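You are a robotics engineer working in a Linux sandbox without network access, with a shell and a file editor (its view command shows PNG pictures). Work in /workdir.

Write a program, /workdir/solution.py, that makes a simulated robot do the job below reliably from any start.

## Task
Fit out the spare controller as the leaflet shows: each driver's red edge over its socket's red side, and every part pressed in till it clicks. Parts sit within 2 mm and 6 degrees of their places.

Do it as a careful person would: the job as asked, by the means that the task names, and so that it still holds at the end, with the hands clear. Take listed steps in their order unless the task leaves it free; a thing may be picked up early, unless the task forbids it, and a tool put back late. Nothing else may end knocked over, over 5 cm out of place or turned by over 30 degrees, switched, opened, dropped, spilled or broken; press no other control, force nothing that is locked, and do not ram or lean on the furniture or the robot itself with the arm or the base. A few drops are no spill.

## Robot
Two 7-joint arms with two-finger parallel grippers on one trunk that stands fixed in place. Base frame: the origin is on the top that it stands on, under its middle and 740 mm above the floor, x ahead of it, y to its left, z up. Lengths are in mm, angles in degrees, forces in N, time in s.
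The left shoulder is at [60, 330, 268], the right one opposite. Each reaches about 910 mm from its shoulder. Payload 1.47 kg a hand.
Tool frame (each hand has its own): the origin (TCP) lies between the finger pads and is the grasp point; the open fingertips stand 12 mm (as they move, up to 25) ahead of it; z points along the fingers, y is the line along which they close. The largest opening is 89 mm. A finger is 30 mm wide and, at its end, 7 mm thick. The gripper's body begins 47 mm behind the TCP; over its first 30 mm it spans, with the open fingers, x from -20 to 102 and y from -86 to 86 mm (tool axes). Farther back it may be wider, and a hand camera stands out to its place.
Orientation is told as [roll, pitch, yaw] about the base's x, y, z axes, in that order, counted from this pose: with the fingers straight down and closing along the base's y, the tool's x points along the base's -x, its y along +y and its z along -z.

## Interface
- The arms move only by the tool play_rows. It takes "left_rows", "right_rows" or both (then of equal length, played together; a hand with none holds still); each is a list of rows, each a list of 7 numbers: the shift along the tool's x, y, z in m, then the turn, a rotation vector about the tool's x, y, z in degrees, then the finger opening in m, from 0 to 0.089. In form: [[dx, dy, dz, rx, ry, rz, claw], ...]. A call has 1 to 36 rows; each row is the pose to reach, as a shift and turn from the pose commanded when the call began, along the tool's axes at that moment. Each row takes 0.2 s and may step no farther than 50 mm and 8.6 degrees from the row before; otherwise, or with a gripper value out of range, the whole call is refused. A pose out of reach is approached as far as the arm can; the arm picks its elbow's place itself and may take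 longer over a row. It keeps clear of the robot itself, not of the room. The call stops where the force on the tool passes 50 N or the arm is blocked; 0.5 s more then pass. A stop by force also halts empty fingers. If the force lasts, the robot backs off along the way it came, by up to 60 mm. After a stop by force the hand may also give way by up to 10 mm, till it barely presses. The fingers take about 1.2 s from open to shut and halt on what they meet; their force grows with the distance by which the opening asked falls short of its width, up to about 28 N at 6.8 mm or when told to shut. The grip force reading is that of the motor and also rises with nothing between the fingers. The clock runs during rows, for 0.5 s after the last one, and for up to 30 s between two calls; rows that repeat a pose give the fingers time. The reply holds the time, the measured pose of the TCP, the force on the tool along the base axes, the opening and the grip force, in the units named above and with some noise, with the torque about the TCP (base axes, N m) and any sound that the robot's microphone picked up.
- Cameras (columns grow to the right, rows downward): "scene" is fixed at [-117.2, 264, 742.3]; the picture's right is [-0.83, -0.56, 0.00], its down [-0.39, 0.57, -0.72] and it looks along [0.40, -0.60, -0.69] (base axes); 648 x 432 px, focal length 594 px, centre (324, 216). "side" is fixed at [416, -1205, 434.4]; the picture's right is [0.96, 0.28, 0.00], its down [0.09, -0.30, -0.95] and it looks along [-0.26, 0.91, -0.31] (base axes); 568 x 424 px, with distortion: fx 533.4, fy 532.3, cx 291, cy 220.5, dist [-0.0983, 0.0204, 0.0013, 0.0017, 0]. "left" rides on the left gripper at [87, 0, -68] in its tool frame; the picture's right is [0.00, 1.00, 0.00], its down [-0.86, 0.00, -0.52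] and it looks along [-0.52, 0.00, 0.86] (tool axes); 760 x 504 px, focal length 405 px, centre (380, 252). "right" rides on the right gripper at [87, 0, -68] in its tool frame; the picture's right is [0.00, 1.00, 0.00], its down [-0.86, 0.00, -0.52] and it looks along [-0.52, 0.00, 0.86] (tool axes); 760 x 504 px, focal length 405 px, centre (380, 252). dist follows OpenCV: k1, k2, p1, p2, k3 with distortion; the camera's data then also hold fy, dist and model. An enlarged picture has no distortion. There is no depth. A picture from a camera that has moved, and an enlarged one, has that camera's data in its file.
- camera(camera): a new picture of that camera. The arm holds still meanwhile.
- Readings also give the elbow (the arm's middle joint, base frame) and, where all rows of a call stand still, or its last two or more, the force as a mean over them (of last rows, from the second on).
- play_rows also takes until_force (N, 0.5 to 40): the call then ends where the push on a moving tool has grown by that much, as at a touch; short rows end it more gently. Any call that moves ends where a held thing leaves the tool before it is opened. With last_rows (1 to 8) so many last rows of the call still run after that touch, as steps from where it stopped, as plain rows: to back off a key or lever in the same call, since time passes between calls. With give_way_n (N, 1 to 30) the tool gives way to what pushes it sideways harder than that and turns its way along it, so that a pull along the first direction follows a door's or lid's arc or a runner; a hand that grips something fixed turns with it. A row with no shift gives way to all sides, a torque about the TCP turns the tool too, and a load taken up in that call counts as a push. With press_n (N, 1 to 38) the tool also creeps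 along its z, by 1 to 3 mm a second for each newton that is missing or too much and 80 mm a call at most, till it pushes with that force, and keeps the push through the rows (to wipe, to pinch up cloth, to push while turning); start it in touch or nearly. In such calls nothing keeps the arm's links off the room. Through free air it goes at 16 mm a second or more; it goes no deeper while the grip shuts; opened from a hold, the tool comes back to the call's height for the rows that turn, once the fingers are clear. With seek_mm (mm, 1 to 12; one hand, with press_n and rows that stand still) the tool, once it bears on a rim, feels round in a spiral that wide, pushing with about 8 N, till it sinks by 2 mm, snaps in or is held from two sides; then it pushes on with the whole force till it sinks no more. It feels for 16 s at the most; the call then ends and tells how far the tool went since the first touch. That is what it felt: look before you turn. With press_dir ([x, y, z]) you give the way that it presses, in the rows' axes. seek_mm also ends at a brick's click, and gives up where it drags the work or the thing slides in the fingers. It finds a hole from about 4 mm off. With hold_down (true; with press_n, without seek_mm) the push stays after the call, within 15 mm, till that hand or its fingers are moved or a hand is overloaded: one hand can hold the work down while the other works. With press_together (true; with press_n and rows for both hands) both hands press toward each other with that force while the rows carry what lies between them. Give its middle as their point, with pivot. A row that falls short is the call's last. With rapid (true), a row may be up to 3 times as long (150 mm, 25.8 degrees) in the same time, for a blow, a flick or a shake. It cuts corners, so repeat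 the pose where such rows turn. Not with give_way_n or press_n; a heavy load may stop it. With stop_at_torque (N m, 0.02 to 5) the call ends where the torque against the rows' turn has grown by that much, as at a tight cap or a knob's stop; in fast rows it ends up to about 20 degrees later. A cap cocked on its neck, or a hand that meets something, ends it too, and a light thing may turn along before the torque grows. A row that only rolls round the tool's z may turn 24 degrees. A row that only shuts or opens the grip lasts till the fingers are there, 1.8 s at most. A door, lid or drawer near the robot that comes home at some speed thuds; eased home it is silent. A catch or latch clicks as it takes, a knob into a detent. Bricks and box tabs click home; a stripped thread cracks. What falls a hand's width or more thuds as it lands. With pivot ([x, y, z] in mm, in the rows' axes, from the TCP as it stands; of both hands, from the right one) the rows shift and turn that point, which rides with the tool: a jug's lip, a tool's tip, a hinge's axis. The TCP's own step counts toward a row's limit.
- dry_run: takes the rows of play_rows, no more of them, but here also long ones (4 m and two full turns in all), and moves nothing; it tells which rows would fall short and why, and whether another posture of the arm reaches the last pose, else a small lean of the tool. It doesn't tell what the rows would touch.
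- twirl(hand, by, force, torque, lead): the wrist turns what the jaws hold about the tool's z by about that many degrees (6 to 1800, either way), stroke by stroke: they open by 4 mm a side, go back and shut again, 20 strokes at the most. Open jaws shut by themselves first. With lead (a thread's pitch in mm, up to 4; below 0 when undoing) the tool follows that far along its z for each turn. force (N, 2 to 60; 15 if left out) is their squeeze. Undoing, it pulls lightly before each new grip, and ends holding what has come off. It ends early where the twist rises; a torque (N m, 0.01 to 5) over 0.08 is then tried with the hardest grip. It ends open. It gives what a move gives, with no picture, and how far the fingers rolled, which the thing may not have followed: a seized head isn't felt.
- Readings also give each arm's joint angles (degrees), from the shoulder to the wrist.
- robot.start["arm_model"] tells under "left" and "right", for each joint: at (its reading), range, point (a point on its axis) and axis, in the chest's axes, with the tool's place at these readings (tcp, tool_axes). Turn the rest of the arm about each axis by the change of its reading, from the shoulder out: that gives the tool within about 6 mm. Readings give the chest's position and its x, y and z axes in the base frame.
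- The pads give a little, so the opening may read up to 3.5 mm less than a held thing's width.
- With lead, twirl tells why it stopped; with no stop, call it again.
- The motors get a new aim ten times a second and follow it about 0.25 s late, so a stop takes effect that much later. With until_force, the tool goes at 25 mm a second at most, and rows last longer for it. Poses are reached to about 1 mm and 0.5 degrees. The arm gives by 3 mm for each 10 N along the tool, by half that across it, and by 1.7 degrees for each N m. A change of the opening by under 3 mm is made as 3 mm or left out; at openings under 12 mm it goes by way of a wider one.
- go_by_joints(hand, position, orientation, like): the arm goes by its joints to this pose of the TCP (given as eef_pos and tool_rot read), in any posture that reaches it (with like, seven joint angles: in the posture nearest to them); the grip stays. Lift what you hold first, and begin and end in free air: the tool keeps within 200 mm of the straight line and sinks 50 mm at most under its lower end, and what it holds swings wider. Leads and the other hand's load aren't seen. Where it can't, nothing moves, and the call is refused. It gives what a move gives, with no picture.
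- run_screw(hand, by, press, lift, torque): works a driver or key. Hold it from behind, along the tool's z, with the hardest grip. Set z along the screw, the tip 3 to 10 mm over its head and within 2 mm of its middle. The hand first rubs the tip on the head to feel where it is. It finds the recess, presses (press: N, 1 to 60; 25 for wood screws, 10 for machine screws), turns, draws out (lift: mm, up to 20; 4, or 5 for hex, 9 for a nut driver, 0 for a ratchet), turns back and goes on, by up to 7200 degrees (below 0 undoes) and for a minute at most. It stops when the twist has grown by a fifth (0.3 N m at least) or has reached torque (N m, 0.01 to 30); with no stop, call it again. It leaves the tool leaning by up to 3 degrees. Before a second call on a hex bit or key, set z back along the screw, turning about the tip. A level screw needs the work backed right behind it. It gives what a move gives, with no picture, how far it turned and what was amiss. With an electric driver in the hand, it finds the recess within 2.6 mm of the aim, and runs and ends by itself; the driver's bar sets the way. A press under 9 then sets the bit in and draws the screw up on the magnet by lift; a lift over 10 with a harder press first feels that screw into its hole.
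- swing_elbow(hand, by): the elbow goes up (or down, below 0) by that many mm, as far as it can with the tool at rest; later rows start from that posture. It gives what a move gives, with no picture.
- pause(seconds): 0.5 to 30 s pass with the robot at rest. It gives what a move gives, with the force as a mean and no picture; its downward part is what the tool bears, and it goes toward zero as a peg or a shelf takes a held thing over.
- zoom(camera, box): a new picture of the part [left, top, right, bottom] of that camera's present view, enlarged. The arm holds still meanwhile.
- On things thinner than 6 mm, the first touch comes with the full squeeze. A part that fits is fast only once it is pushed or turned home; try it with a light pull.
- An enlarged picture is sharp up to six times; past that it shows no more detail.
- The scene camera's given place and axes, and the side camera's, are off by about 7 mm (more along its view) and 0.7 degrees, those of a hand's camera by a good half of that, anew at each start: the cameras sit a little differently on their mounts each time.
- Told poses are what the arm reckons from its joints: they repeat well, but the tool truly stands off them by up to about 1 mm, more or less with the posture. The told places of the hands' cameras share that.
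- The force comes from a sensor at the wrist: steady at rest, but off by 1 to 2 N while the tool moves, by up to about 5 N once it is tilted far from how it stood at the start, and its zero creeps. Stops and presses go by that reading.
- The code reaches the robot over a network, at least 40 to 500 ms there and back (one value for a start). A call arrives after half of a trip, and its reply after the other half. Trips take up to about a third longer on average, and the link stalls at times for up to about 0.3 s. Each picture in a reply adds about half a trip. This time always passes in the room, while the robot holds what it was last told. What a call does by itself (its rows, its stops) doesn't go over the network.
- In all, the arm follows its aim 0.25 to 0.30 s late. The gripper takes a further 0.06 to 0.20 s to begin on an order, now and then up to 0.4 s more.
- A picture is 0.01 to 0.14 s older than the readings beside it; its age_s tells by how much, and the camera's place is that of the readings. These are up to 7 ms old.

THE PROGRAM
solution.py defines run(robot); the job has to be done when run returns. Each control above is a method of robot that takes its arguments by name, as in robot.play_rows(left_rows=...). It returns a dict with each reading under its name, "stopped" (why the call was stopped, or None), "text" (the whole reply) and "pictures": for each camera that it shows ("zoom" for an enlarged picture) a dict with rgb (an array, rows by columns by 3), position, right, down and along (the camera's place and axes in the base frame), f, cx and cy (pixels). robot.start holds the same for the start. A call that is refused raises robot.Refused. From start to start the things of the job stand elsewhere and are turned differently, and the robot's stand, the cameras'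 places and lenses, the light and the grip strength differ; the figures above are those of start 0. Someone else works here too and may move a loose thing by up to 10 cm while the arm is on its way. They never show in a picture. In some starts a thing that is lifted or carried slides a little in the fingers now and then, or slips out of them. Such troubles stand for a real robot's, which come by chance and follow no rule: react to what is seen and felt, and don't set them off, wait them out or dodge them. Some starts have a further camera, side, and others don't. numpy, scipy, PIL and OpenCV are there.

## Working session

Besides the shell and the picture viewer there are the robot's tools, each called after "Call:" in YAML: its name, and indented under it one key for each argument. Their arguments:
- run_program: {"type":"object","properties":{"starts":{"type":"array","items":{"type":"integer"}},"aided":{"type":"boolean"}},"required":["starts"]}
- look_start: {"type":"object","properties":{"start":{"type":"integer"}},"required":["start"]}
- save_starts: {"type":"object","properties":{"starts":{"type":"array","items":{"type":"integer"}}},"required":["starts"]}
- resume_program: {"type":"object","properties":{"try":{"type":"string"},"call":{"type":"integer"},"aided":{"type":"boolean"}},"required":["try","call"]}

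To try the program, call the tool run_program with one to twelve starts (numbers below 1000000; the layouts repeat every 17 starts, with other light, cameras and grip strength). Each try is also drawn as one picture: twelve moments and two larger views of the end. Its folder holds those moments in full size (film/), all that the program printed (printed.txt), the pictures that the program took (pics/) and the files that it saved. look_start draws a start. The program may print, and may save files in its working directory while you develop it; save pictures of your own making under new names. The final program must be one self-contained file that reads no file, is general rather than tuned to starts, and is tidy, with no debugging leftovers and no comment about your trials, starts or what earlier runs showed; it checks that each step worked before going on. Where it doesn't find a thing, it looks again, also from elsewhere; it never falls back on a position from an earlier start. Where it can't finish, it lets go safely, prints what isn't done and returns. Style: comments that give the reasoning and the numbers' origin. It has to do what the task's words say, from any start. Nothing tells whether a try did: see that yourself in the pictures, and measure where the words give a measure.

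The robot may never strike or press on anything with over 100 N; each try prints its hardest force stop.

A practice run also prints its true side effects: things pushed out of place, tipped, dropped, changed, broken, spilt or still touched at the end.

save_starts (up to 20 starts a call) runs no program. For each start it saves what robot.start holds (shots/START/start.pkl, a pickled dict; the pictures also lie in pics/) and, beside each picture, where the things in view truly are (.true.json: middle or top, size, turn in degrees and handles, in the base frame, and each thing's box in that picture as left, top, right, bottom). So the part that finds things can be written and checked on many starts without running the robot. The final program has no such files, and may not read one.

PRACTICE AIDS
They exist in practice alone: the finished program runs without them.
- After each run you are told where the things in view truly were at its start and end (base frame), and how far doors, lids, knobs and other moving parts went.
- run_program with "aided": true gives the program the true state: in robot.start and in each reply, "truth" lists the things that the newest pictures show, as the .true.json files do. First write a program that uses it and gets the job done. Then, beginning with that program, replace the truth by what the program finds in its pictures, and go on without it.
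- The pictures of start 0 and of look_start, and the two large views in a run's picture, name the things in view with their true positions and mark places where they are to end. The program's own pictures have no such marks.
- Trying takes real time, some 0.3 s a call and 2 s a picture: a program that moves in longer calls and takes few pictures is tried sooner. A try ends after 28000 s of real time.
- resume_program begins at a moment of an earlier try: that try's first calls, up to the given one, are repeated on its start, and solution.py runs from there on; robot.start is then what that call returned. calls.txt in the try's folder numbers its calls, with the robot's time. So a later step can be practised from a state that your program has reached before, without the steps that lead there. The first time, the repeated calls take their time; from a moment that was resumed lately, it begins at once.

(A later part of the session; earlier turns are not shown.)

```bash
cd /workdir && ls -la . src dev runs | head -120
```

```text
.:
total 76
drwxr-xr-x  8 agent agent  4096 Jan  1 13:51 .
drwxr-xr-x 22 root  root   4096 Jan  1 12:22 ..
drwxr-xr-x  2 agent agent  4096 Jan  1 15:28 dev
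-rw-r--r--  1 agent agent   503 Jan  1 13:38 mont.py
-rw-r--r--  1 agent agent  1087 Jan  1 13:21 ov.py
drwxr-xr-x  2 agent agent  4096 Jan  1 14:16 pics
drwxr-xr-x 30 agent agent  4096 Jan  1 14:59 runs
drwxr-xr-x 19 agent agent  4096 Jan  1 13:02 shots
-rw-r--r--  1 agent agent 28265 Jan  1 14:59 solution.py
drwxr-xr-x  2 agent agent  4096 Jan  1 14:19 src
drwxr-xr-x  3 agent agent  4096 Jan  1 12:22 start0

dev:
total 104
drwxr-xr-x 2 agent agent 4096 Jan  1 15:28 .
drwxr-xr-x 8 agent agent 4096 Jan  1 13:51 ..
-rw-r--r-- 1 agent agent 1300 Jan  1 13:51 board.pkl
-rw-r--r-- 1 agent agent 1300 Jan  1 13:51 board2.pkl
-rw-r--r-- 1 agent agent  163 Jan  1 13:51 build.py
-rw-r--r-- 1 agent agent  244 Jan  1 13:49 cal0.pkl
-rw-r--r-- 1 agent agent 2060 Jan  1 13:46 cal0.py
-rw-r--r-- 1 agent agent 1211 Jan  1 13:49 cal1.py
-rw-r--r-- 1 agent agent 2638 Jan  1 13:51 fitmodel.py
-rw-r--r-- 1 agent agent 1958 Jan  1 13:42 kin.py
-rw-r--r-- 1 agent agent  347 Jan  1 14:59 lg.sh
-rw-r--r-- 1 agent agent 1401 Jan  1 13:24 lib0.py
-rw-r--r-- 1 agent agent 1478 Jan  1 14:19 logwrap.py
-rw-r--r-- 1 agent agent 1696 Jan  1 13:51 m_board.py
-rw-r--r-- 1 agent agent 1709 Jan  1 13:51 m_board2.py
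-rw-r--r-- 1 agent agent 1333 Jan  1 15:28 m_fingers.py
-rw-r--r-- 1 agent agent 1909 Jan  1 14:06 m_parts.py
-rw-r--r-- 1 agent agent 2574 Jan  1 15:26 m_seated.py
-rw-r--r-- 1 agent agent  271 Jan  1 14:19 make.py
-rw-r--r-- 1 agent agent  504 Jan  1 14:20 shots.py
-rw-r--r-- 1 agent agent  721 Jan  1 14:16 truth.py
-rw-r--r-- 1 agent agent 1665 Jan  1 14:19 x1.py
-rw-r--r-- 1 agent agent 1633 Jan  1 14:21 x2.py
-rw-r--r-- 1 agent agent 3025 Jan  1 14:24 x3.py
-rw-r--r-- 1 agent agent  886 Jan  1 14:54 x4.py
-rw-r--r-- 1 agent agent 3642 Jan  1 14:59 x5.py

runs:
total 120
drwxr-xr-x 30 agent agent 4096 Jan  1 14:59 .
drwxr-xr-x  8 agent agent 4096 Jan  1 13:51 ..
drwxr-xr-x  3 agent agent 4096 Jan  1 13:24 002_start3
drwxr-xr-x  4 agent agent 4096 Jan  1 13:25 003_start0
drwxr-xr-x  4 agent agent 4096 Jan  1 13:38 004_start0
drwxr-xr-x  4 agent agent 4096 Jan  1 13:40 005_start0
drwxr-xr-x  4 agent agent 4096 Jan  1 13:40 005_start1
drwxr-xr-x  4 agent agent 4096 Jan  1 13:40 005_start2
drwxr-xr-x  4 agent agent 4096 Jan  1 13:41 005_start3
drwxr-xr-x  4 agent agent 4096 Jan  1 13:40 005_start4
drwxr-xr-x  4 agent agent 4096 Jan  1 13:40 005_start5
drwxr-xr-x  4 agent agent 4096 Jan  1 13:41 005_start6
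drwxr-xr-x  4 agent agent 4096 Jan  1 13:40 005_start7
drwxr-xr-x  4 agent agent 4096 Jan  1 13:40 005_start8
drwxr-xr-x  4 agent agent 4096 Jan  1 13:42 006_start10
drwxr-xr-x  4 agent agent 4096 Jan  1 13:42 006_start11
drwxr-xr-x  4 agent agent 4096 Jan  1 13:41 006_start12
drwxr-xr-x  4 agent agent 4096 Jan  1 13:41 006_start13
drwxr-xr-x  4 agent agent 4096 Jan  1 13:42 006_start14
drwxr-xr-x  4 agent agent 4096 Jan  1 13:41 006_start15
drwxr-xr-x  4 agent agent 4096 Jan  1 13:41 006_start16
drwxr-xr-x  4 agent agent 4096 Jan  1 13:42 006_start9
drwxr-xr-x  4 agent agent 4096 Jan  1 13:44 007_start8
drwxr-xr-x  4 agent agent 4096 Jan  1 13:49 008_start0
drwxr-xr-x  4 agent agent 4096 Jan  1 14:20 009_start0
drwxr-xr-x  4 agent agent 4096 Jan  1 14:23 010_start0
drwxr-xr-x  4 agent agent 4096 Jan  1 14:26 011_start0
drwxr-xr-x  3 agent agent 4096 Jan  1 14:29 012_start0
drwxr-xr-x  3 agent agent 4096 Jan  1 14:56 013_start0
drwxr-xr-x  4 agent agent 4096 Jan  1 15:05 014_start0

src:
total 40
drwxr-xr-x 2 agent agent  4096 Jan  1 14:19 .
drwxr-xr-x 8 agent agent  4096 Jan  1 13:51 ..
-rw-r--r-- 1 agent agent  1796 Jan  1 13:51 10_geometry.py
-rw-r--r-- 1 agent agent  4300 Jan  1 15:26 20_shapes.py
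-rw-r--r-- 1 agent agent  2503 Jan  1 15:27 25_models.py
-rw-r--r-- 1 agent agent 11776 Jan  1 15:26 30_fitting.py
-rw-r--r-- 1 agent agent  3877 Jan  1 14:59 40_hand.py
```

```bash
cd /workdir && for f in src/*.py; do echo "#### $f"; cat $f; done
```

```text
#### src/10_geometry.py
import itertools

import cv2
import numpy as np
from scipy.optimize import least_squares
from scipy.spatial.transform import Rotation

# ---------------------------------------------------------------- geometry
# Poses are 4 x 4 matrices in the base frame; lengths are mm, angles degrees.

TOOL_DOWN = np.diag([-1.0, 1.0, -1.0])  # the tool's axes at roll = pitch = yaw = 0


def pose(position=(0, 0, 0), rotation=np.eye(3)):
    matrix = np.eye(4)
    matrix[:3, :3], matrix[:3, 3] = rotation, position
    return matrix


def turn(x=0.0, y=0.0, z=0.0):
    """Rotation matrix of a rotation vector."""
    return Rotation.from_rotvec([x, y, z], degrees=True).as_matrix()


def turn_of(rotation):
    return Rotation.from_matrix(rotation[:3, :3]).as_rotvec(degrees=True)


def nudge(six):
    """Pose of a shift and a rotation vector."""
    return pose(six[:3], turn(*six[3:6]))


def inverse(matrix):
    return pose(-matrix[:3, :3].T @ matrix[:3, 3], matrix[:3, :3].T)


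def apply(matrix, points):
    return np.asarray(points, float) @ matrix[:3, :3].T + matrix[:3, 3]


def shifted(matrix, by):
    return pose(matrix[:3, 3] + by, matrix[:3, :3])


def tool_pose(position, rpy):
    return pose(position, Rotation.from_euler("xyz", rpy, degrees=True).as_matrix() @ TOOL_DOWN)


def tool_rpy(matrix):
    return Rotation.from_matrix(matrix[:3, :3] @ TOOL_DOWN).as_euler("xyz", degrees=True)


def yaw_of(matrix):
    """Heading of a pose's y axis, counted from the base's y."""
    return np.degrees(np.arctan2(-matrix[0, 1], matrix[1, 1]))


def wrap(angle, period=360.0):
    return (angle + period / 2) % period - period / 2


def gap(a, b):
    """Distance and angle between two poses."""
    return np.linalg.norm(a[:3, 3] - b[:3, 3]), np.linalg.norm(turn_of(a[:3, :3].T @ b[:3, :3]))


#### src/20_shapes.py
# ---------------------------------------------------------------- shapes
# Every thing is a set of boxes, measured from close pictures of it.

PAINT = {  # rough RGB of an upward face; only the direction of a difference is used
    "red": (205, 45, 40), "blue": (35, 95, 200), "gold": (205, 140, 35), "yellow": (220, 180, 30),
    "orange": (230, 120, 40), "white": (225, 220, 205), "cream": (200, 192, 160),
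    "black": (55, 53, 52), "hole": (14, 12, 12), "green": (45, 100, 60), "grey": (135, 133, 138),
    "brass": (215, 140, 60), "steel": (170, 170, 170), "pink": (220, 150, 155),
    "stand": (200, 192, 188), "finger": (36, 34, 32),
}
SIDE_SHADE = 0.6  # light comes from above, so upright faces are darker


def box(paint, x, y, z, at=(0, 0), radius=0.0):
    """A box of width x and y about `at`, spanning the heights z, its edges rounded by `radius`."""
    return (at[0] - x / 2, at[1] - y / 2, z[0]), (at[0] + x / 2, at[1] + y / 2, z[1]), paint, radius


def opening(x, y, z, at):
    """A hole in a top face, as a dark film on it."""
    return box("hole", x, y, (z, z + 0.01), at)


class Shape:
    """Boxes in a thing's own frame, with sample points along their edges."""

    def __init__(self, boxes, spacing=1.0):
        self.low = np.array([b[0] for b in boxes], float)
        self.high = np.array([b[1] for b in boxes], float)
        self.paints = np.array([b[2] for b in boxes])
        self.colours = np.array([PAINT[b[2]] for b in boxes], float)
        self.radii = np.array([b[3] for b in boxes], float)
        rows = []
        for index, size in enumerate(self.high - self.low):
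            for axis in np.flatnonzero(size > 0.3):
                straight = size[axis] - 2 * self.radii[index]
                count = int(np.clip(round(straight / spacing), 1, 24))
                others = [a for a in range(3) if a != axis]
                for corner in itertools.product(*[(0, 1) if size[a] > 0.3 else (1,) for a in others]):
                    for step in range(count):
                        share = np.zeros(3)
                        share[others] = corner
                        share[axis] = (self.radii[index] + (step + 0.5) * straight / count) / size[axis]
                        rows.append((index, axis, straight / count / 2, *share))
        rows = np.array(rows)
        self.owner, self.half, self.share = rows[:, 0].astype(int), rows[:, 2], rows[:, 3:]
        self.tangents = np.eye(3)[rows[:, 1].astype(int)]
        self.points = self.low[self.owner] + self.share * (self.high - self.low)[self.owner]
        self.corners = np.array(list(itertools.product(*zip(self.low.min(0), self.high.max(0)))))
        self.middle = self.corners.mean(0)

    def seen_from(self, eye, index):
        """Where these samples appear: a rounded edge shows inside its sharp one, by how much depends on the view."""
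        tangents, points = self.tangents[index], self.points[index]
        outward, to_eye = (2 * self.share[index] - 1) * (1 - tangents), eye - points
        grazing = np.cross(tangents, to_eye)
        grazing *= np.sign((grazing * outward).sum(1, keepdims=True)) / np.linalg.norm(grazing, axis=1, keepdims=True)
        outline = (outward * to_eye > 0).sum(1, keepdims=True) == 1
        return points + self.radii[self.owner[index], None] * (np.where(outline, grazing, outward / 2 ** 0.5) - outward)

    def cast(self, place, origin, rays):
        """Where rays first meet the shape: distance (inf for a miss), box and the face's normal."""
        start = apply(inverse(place), origin)
        local = rays @ place[:3, :3]
        local = np.where(np.abs(local) < 1e-9, 1e-9, local)
        enter = np.full((len(rays), len(self.low)), -np.inf)
        leave = -enter
        axis = np.zeros(enter.shape, int)
        for a in range(3):
            one = (self.low[:, a] - start[a]) / local[:, a:a + 1]
            two = (self.high[:, a] - start[a]) / local[:, a:a + 1]
            near = np.minimum(one, two)
            axis[near > enter] = a
            enter, leave = np.maximum(enter, near), np.minimum(leave, np.maximum(one, two))
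        enter[(enter > leave) | (enter < 0)] = np.inf
        first = enter.argmin(1)
        each = np.arange(len(rays))
        return enter[each, first], first, place[:3, :3].T[axis[each, first]]


#### src/25_models.py
SOCKET_PITCH = 29.0
PIN_ROWS, PIN_PITCH = 6.35, 2.4
BOARD_LEVEL = 20.0  # the sockets' tops above the table


def board_boxes():
    """Origin: the top of the middle driver socket; y runs toward socket X, the red sides' way."""
    pcb = -8.45
    boxes = [box("green", 114, 150, (pcb - 0.01, pcb), (-28, 0))]
    for y in np.arange(-2, 3) * SOCKET_PITCH:
        boxes.append(box("black", 24.9, 6.1, (pcb, 0), (0, y)))
        for side, paint in ((1, "red"), (-1, "black")):
            boxes.append(box(paint, 24.9, 6.65, (pcb, 0), (0, y + side * PIN_ROWS)))
            boxes += [opening(1.53, 1.82, 0, (x, y + side * PIN_ROWS)) for x in (np.arange(8) - 3.5) * PIN_PITCH]
    for y in (62, 24, -14):
        boxes.append(box("black", 9.1, 23, (pcb, 0.5), (-56, y)))
        boxes += [opening(2.1, 6.3, 0.5, (-56, y + side * 4.65)) for side in (-1, 1)]
    boxes.append(box("cream", 19.1, 24.1, (pcb, 0.5), (-56, -54)))
    for side in (-1, 1):
        boxes.append(opening(7.5, 2.1, 0.5, (-56, -54 + side * 6)))
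        boxes.append(box("grey", 29, 13.1, (-14, 0.5), (0, side * 86)))
        boxes.append(opening(21.6, 5.6, 0.5, (0, side * 86)))
    return boxes


# A loose part's origin is the middle of the face it sits on when home; its axes are then the board's.

def driver_boxes(paint):
    boxes = [box("white", 20.4, 13, (2.5, 4.05), (0, -1.35)), box("red", 20.4, 2.7, (2.5, 4.05), (0, 6.5)),
             box(paint, 14.9, 9.9, (4.05, 6.0))]
    boxes += [box(paint, 1.04, 9.9, (6.0, 16.85), (x, 0)) for x in np.linspace(-6.93, 6.93, 6)]
    for side, header in ((1, "red"), (-1, "black")):
        boxes.append(box(header, 20.1, 2.94, (0, 2.5), (0, side * PIN_ROWS)))
        boxes += [box("brass", 0.68, 0.68, (-6.05, 0), (x, side * PIN_ROWS)) for x in (np.arange(8) - 3.5) * PIN_PITCH]
    return boxes


def fuse_boxes(paint):
    boxes = [box(paint, 4.24, 18.66, (0, 10.65), radius=0.5), box(paint, 5.38, 19.24, (10.65, 12.45), radius=0.3)]
    return boxes + [box("steel", 0.8, 5.2, (-6.5, 0), (0, side * 4.65)) for side in (-1, 1)]


def relay_boxes():
    boxes = [box("black", 15.73, 21.76, (0.15, 24.9), radius=0.85)]
    return boxes + [box("brass", 6.3, 0.8, (-7, 0.15), (0, side * 6)) for side in (-1, 1)]


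def bridge_boxes():
    boxes = [box("orange", 42, 184, (22, 24.8)), box("black", 40, 40, (24.8, 36.75))]
    for side in (-1, 1):
        boxes += [box("orange", 27.8, 6.8, (0, 22), (0, side * 86)), box("orange", 19.8, 4.8, (-7, 0), (0, side * 86))]
    return boxes


#### src/30_fitting.py
# ---------------------------------------------------------------- pictures and model fitting

class View:
    """A picture with its camera; `mount` corrects the told camera pose (in the camera's axes)."""

    def __init__(self, picture, mount=np.zeros(6)):
        self.rgb = np.ascontiguousarray(picture["rgb"][..., :3])
        self.f = float(picture["f"])
        # Pixel centres lie at whole numbers here, at halves in the camera's data.
        self.centre = np.array([picture["cx"], picture["cy"]], float) - 0.5
        if np.any(picture.get("dist", 0)):
            told = np.array([[self.f, 0, self.centre[0]], [0, picture.get("fy", self.f), self.centre[1]], [0, 0, 1]])
            ideal = np.array([[self.f, 0, self.centre[0]], [0, self.f, self.centre[1]], [0, 0, 1]])
            self.rgb = cv2.undistort(self.rgb, told, np.array(picture["dist"], float), None, ideal)
        self.size = np.array(self.rgb.shape[1::-1])
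        self.smooth = cv2.GaussianBlur(self.rgb.astype(np.float32), (0, 0), 0.8)
        axes = np.array([picture["right"], picture["down"], picture["along"]], float).T
        self.told = pose(picture["position"], Rotation.from_matrix(axes).as_matrix())
        self.remount(mount)

    def remount(self, mount):
        self.place = self.told @ nudge(mount)
        self.eye = self.place[:3, 3]

    def project(self, points):
        local = (np.asarray(points, float) - self.eye) @ self.place[:3, :3]
        return local[..., :2] / np.maximum(local[..., 2:], 1.0) * self.f + self.centre

    def scale(self, points):
        """Pixels to the mm at these points."""
        return self.f / np.maximum((np.asarray(points, float) - self.eye) @ self.place[:3, 2], 1.0)

    def rays(self, pixels):
        flat = (np.asarray(pixels, float) - self.centre) / self.f
        rays = np.concatenate([flat, np.ones(flat.shape[:-1] + (1,))], -1) @ self.place[:3, :3].T
        return rays / np.linalg.norm(rays, axis=-1, keepdims=True)

    def on_level(self, pixels, z):
        rays = self.rays(pixels)
        return self.eye + rays * (z - self.eye[2]) / np.minimum(rays[..., 2:], -1e-3)

    def inside(self, pixels, margin=0):
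        return np.all((pixels >= margin) & (pixels <= self.size - 1 - margin), axis=-1)

    def colours(self, pixels):
        flat = pixels.reshape(len(pixels), -1, 2).astype(np.float32)
        found = cv2.remap(self.smooth, flat, None, cv2.INTER_LINEAR, borderMode=cv2.BORDER_REPLICATE)
        return found.reshape(pixels.shape[:-1] + (3,))


class Edges:
    """The edge samples of a shape that a view should show, with the colour step expected at each.

    `around` lists (shape, pose) of things that may hide it or lie behind it."""

    def __init__(self, view, shape, place, around=()):
        points = apply(place, shape.points)
        pixels = view.project(points)
        along = view.project(points + shape.tangents @ place[:3, :3].T * 0.1) - pixels
        length = np.linalg.norm(along, axis=1)
        scale = view.scale(points)
        index = np.flatnonzero(view.inside(pixels, 4) & (length > 0.03 * scale))
        normals = along[index, ::-1] * [-1, 1] / length[index, None]
        distance = np.linalg.norm(points[index] - view.eye, axis=1)
        sides = [self._beside(view, pixels[index] + normals * s * 0.04 * scale[index, None], shape, place, around)
                 for s in (-1, 1)]
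        (far_a, colour_a), (far_b, colour_b) = sides
        step = np.where((np.isfinite(far_a) & np.isfinite(far_b))[:, None], colour_b - colour_a, np.nan)
        strength = np.linalg.norm(step, axis=1)
        keep = (np.abs(np.minimum(far_a, far_b) - distance) < 0.35) & ~(strength < 15)
        self.index, self.normals = index[keep], normals[keep]
        self.points = shape.seen_from(apply(inverse(place), view.eye), self.index)
        self.pixels, self.scale = view.project(apply(place, self.points)), scale[self.index]
        self.reach = shape.half[self.index] * length[self.index] * 10
        # A step between two faces of one paint has no sure sign, nor has one to an unknown ground.
        hue_a, hue_b = (c / np.linalg.norm(c, axis=1, keepdims=True) for c in (colour_a, colour_b))
        ratio = np.abs(np.log(colour_a.sum(1) / colour_b.sum(1)))
        sure = np.isfinite(strength) & ((np.linalg.norm(hue_a - hue_b, axis=1) > 0.2) | (ratio > 0.7))
        self.sure = sure[keep]
        self.step = np.where(sure[:, None], step / np.maximum(strength, 1)[:, None], 0)[keep]

    @staticmethod
    def _beside(view, pixels, shape, place, around):
        rays = view.rays(pixels)
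        far, colour = np.full(len(rays), np.inf), np.ones((len(rays), 3))
        for other, at in [(shape, place), *around]:
            distance, first, normal = other.cast(at, view.eye, rays)
            shade = SIDE_SHADE + (1 - SIDE_SHADE) * np.abs(normal[:, 2:])
            nearer = distance < far
            far[nearer], colour[nearer] = distance[nearer], (other.colours[first] * shade)[nearer]
        return far, colour

    def response(self, change, level):
        """How much like the expected edge a colour change is, from 0 to 1.

        It counts relative to the brightness, so that edges between dark faces count too."""
        extra = (slice(None),) + (None,) * (change.ndim - 2)
        signed = np.maximum((change * self.step[extra]).sum(-1), 0)
        size = np.where(self.sure[extra], signed, np.linalg.norm(change, axis=-1)) / (level + 40)
        return size / (size + 0.15)

    def match(self, view, within):
        """The nearest good edge along each normal within so many mm: offsets in pixels, and weights."""
        span = np.maximum(within * self.scale, 1.5)
        half = int(np.ceil(span.max())) + 2
        offsets = np.arange(-half - 1, half + 2.0)
        along = self.normals[:, ::-1] * [1, -1] * self.reach[:, None]
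        line = self.pixels[:, None] + offsets[:, None] * self.normals[:, None]
        profile = np.mean([view.colours(line + along[:, None] * s) for s in (-0.7, -0.35, 0, 0.35, 0.7)], axis=0)
        change = profile[:, 2:] - profile[:, :-2]
        response = self.response(change, profile[:, 1:-1].mean(-1))
        slope = np.linalg.norm(change, axis=-1)
        offsets = offsets[2:-2]
        peak = (slope[:, 1:-1] >= slope[:, 2:]) & (slope[:, 1:-1] > slope[:, :-2])
        worth = response[:, 1:-1] * peak * np.exp(-(offsets / span[:, None]) ** 2) * (np.abs(offsets) <= span[:, None])
        best = worth.argmax(1)
        each = np.arange(len(best))
        before, top, after = (slope[each, best + k] for k in range(3))
        fraction = 0.5 * (before - after) / np.minimum(before - 2 * top + after, -1e-6)
        weight = np.where(worth[each, best] > 0.1, response[each, best + 1], 0)
        return offsets[best] + np.clip(fraction, -0.5, 0.5), weight


def misfit(view, edges, points, offsets):
    """Distances in mm from the projected samples to the edges found."""
    moved = ((view.project(points) - edges.pixels) * edges.normals).sum(1)
    return (moved - offsets) / edges.scale


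def support(views, shape, place, around=()):
    """Share of the expected edges that the views show where they should be."""
    total = count = 0
    for view in views:
        edges = Edges(view, shape, place, around)
        if len(edges.index):
            offsets, weight = edges.match(view, 0.4)
            slack = np.maximum(0.25 * edges.scale, 1.0)
            total += (np.minimum(weight / 0.5, 1) * np.exp(-(offsets / slack) ** 2)).sum()
            count += len(weight)
    return total / max(count, 20)


def refine(views, shape, place, spread, axes=np.eye(3), around=(), steps=(1.0, 0.6, 0.4, 0.3), expected=None):
    """Fit a pose to the edges in the views.

    `spread` is how far it may lie from `expected` (the first guess if left out), as three shifts
    and three turns along `axes`; `steps` are the shrinking search widths in mm."""
    expected = place if expected is None else expected
    frame = pose(apply(expected, shape.middle), axes)
    local = inverse(frame) @ expected
    spread = np.asarray(spread, float)
    offset = inverse(frame) @ place @ inverse(local)
    six = np.r_[offset[:3, 3], turn_of(offset)]
    for within in steps:
        place = frame @ nudge(six) @ local
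        found = []
        for view in views:
            edges = Edges(view, shape, place, around)
            if len(edges.index):
                found.append((view, edges, *edges.match(view, within)))
        if not found:
            break
        weight = np.concatenate([item[3] for item in found])

        def errors(six):
            at = frame @ nudge(six) @ local
            return np.concatenate([misfit(view, edges, apply(at, edges.points), offsets)
                                   for view, edges, offsets, _ in found])

        for _ in range(4):
            error = errors(six)
            slopes = np.array([(errors(six + d) - error) / 0.01 for d in np.eye(6) * 0.01]).T
            # Samples along one edge err together, so each counts as good to 0.3 mm only.
            trust = weight / (1 + (error / (0.25 * within)) ** 2) / 0.3 ** 2
            six = six - np.linalg.solve(slopes.T @ (slopes * trust[:, None]) + np.diag(spread ** -2),
                                        slopes.T @ (trust * error) + six / spread ** 2)
    return frame @ nudge(six) @ local


def sweep(view, shape, guesses, radius, directions, around=(), keep=4):
    """Slide each guessed pose by up to `radius` mm along two directions; the best-fitting results."""
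    scale = view.scale(apply(guesses[0], shape.middle))
    shrink = min(1.0, 3.5 / scale)  # 0.3 mm pixels are fine enough to get within refine's reach
    small = cv2.resize(view.rgb, None, fx=shrink, fy=shrink, interpolation=cv2.INTER_AREA).astype(np.float32)
    small = cv2.GaussianBlur(small, (0, 0), 0.9)
    across, down = (cv2.Sobel(small, -1, *d, ksize=1) for d in ((1, 0), (0, 1)))
    half = int(np.ceil(radius * scale * shrink))
    stack = np.pad(np.dstack([across, down, small.mean(-1)]), ((half + 2,) * 2, (half + 2,) * 2, (0, 0)))
    windows = np.lib.stride_tricks.sliding_window_view(stack, (2 * half + 1,) * 2, axis=(0, 1))
    results = []
    for guess in guesses:
        edges = Edges(view, shape, guess, around)
        if len(edges.index) < 15:
            continue
        columns, rows = np.clip(np.round((edges.pixels + 0.5) * shrink - 0.5), 0, np.array(small.shape[1::-1]) - 1).astype(int).T + 2
        patch = np.moveaxis(windows[rows, columns], 1, -1)
        normals = edges.normals.astype(np.float32)[:, None, None]
        change = patch[..., :3] * normals[..., :1] + patch[..., 3:6] * normals[..., 1:]
        score = edges.response(change, patch[..., 6]).mean(0).astype(np.float32)
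        middle = apply(guess, shape.middle)
        slopes = (view.project(middle + directions) - view.project(middle)).T
        for row, column in np.argwhere((score == cv2.dilate(score, np.ones((5, 5)))) & (score > 0.9 * score.max())):
            amounts = np.linalg.lstsq(slopes, (np.array([column, row]) - half) / shrink, rcond=None)[0]
            results.append((score[row, column], shifted(guess, amounts @ directions)))
    results.sort(key=lambda result: -result[0])
    return [place for _, place in results[:keep]]


def locate(view, shape, guesses, radius, spread, axes=np.eye(3), around=()):
    """The best fit within `radius` mm of the guesses, along the first two of `axes`: pose and support."""
    best = guesses[0], 0.0
    for start in sweep(view, shape, guesses, radius, axes.T[:2], around):
        place = refine([view], shape, start, spread, axes, around, steps=(0.6, 0.5, 0.4, 0.3, 0.3))
        best = max(best, (place, support([view], shape, place, around)), key=lambda result: result[1])
    return best


#### src/40_hand.py
# ---------------------------------------------------------------- the hand

def fingertips(opening):
    """How far the tips stand ahead of the TCP: 55 mm links swing them from 12 (open) to 25 mm."""
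    return np.sqrt(55.0 ** 2 - (opening / 2 - 9.0) ** 2) - 30.0


def finger_boxes(opening):
    """Pad, plate and rib of each finger, in the tool frame."""
    tip, boxes = fingertips(opening), []
    for side in (-1, 1):
        for width, inner, outer, heights in ((30, 0, 2, (-38, -1.5)), (32, 2, 7, (-39, -1)), (26, 7, 13, (-75, -15))):
            boxes.append(box("finger", width, outer - inner, tip + np.array(heights), (0, side * (opening + inner + outer) / 2)))
    return boxes


class Hand:
    """The right hand and its camera.

    Each arrival scatters by about 0.25 mm and 0.25 degrees round the commanded pose. So moves start from
    the commanded pose (`aim`); chasing the measured one (`pose`) would add one scatter to the next."""

    def __init__(self, robot):
        self.robot = robot
        self.read(robot.start)
        self.aim, self.opening = self.pose, min(self.width, 89.0)
        self.lens = View(robot.start["pictures"]["right"])
        self.lens_on_tool = inverse(self.pose) @ self.lens.told
        self.mount = np.zeros(6)

    def read(self, reply):
        self.pose = tool_pose(reply["right_eef_pos"], reply["right_tool_rot"])
        self.width = reply["right_width"]
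        self.force = np.array(reply["right_contact_force"])
        return reply

    def rows(self, targets, stride, swing=7.5):
        """Rows along straight lines through the targets."""
        rows, last = [], np.zeros(6)
        for target in targets:
            offset = inverse(self.aim) @ target
            six = np.r_[offset[:3, 3], turn_of(offset)]
            change = six - last
            count = int(max(np.linalg.norm(change[:3]) / stride, np.linalg.norm(change[3:]) / swing)) + 1
            rows += [last + change * step / count for step in range(1, count + 1)]
            last = six
        return [[*map(float, row[:3] / 1000), *map(float, row[3:]), self.opening / 1000] for row in rows]

    def move(self, *targets, stride=40.0, rest=0, **options):
        rows = self.rows(targets, stride)
        reply = self.read(self.robot.play_rows(right_rows=rows + rows[-1:] * rest, **options))
        self.aim = targets[-1]
        distance, angle = gap(self.aim, self.pose)
        if reply["stopped"] or distance > 2.5:
            self.aim = shifted(self.aim, self.pose[:3, 3] - self.aim[:3, 3])
        else:
            self.aim = shifted(self.aim, 0.25 * (self.pose[:3, 3] - self.aim[:3, 3]))  # wears off a steady offset
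        if angle > 1.0:
            self.aim = pose(self.aim[:3, 3], self.pose[:3, :3])
        return reply

    def jaws(self, opening):
        self.opening = float(opening)
        return self.move(self.aim)

    def reaches(self, *targets):
        rows = self.rows(targets, stride=np.inf, swing=np.inf)
        return "every row is in reach" in self.robot.dry_run(right_rows=rows)["text"]

    def look(self):
        return View(self.robot.camera(camera="right")["pictures"]["right"], self.mount)

    def zoom(self, points, margin):
        """An enlarged picture that holds these points and so many mm around them."""
        self.lens.told = self.pose @ self.lens_on_tool
        self.lens.remount(self.mount)
        pixels, room = self.lens.project(points), margin * self.lens.scale(points)[:, None]
        low, high = (pixels - room).min(0), (pixels + room).max(0)
        half = self.lens.size / 2 * np.clip(((high - low) / self.lens.size).max(), 1 / 6, 1)
        middle = np.clip((low + high) / 2, half, self.lens.size - half)
        reply = self.robot.zoom(camera="right", box=[float(v) for v in (*(middle - half), *(middle + half))])
        return View(reply["pictures"]["zoom"], self.mount)
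```

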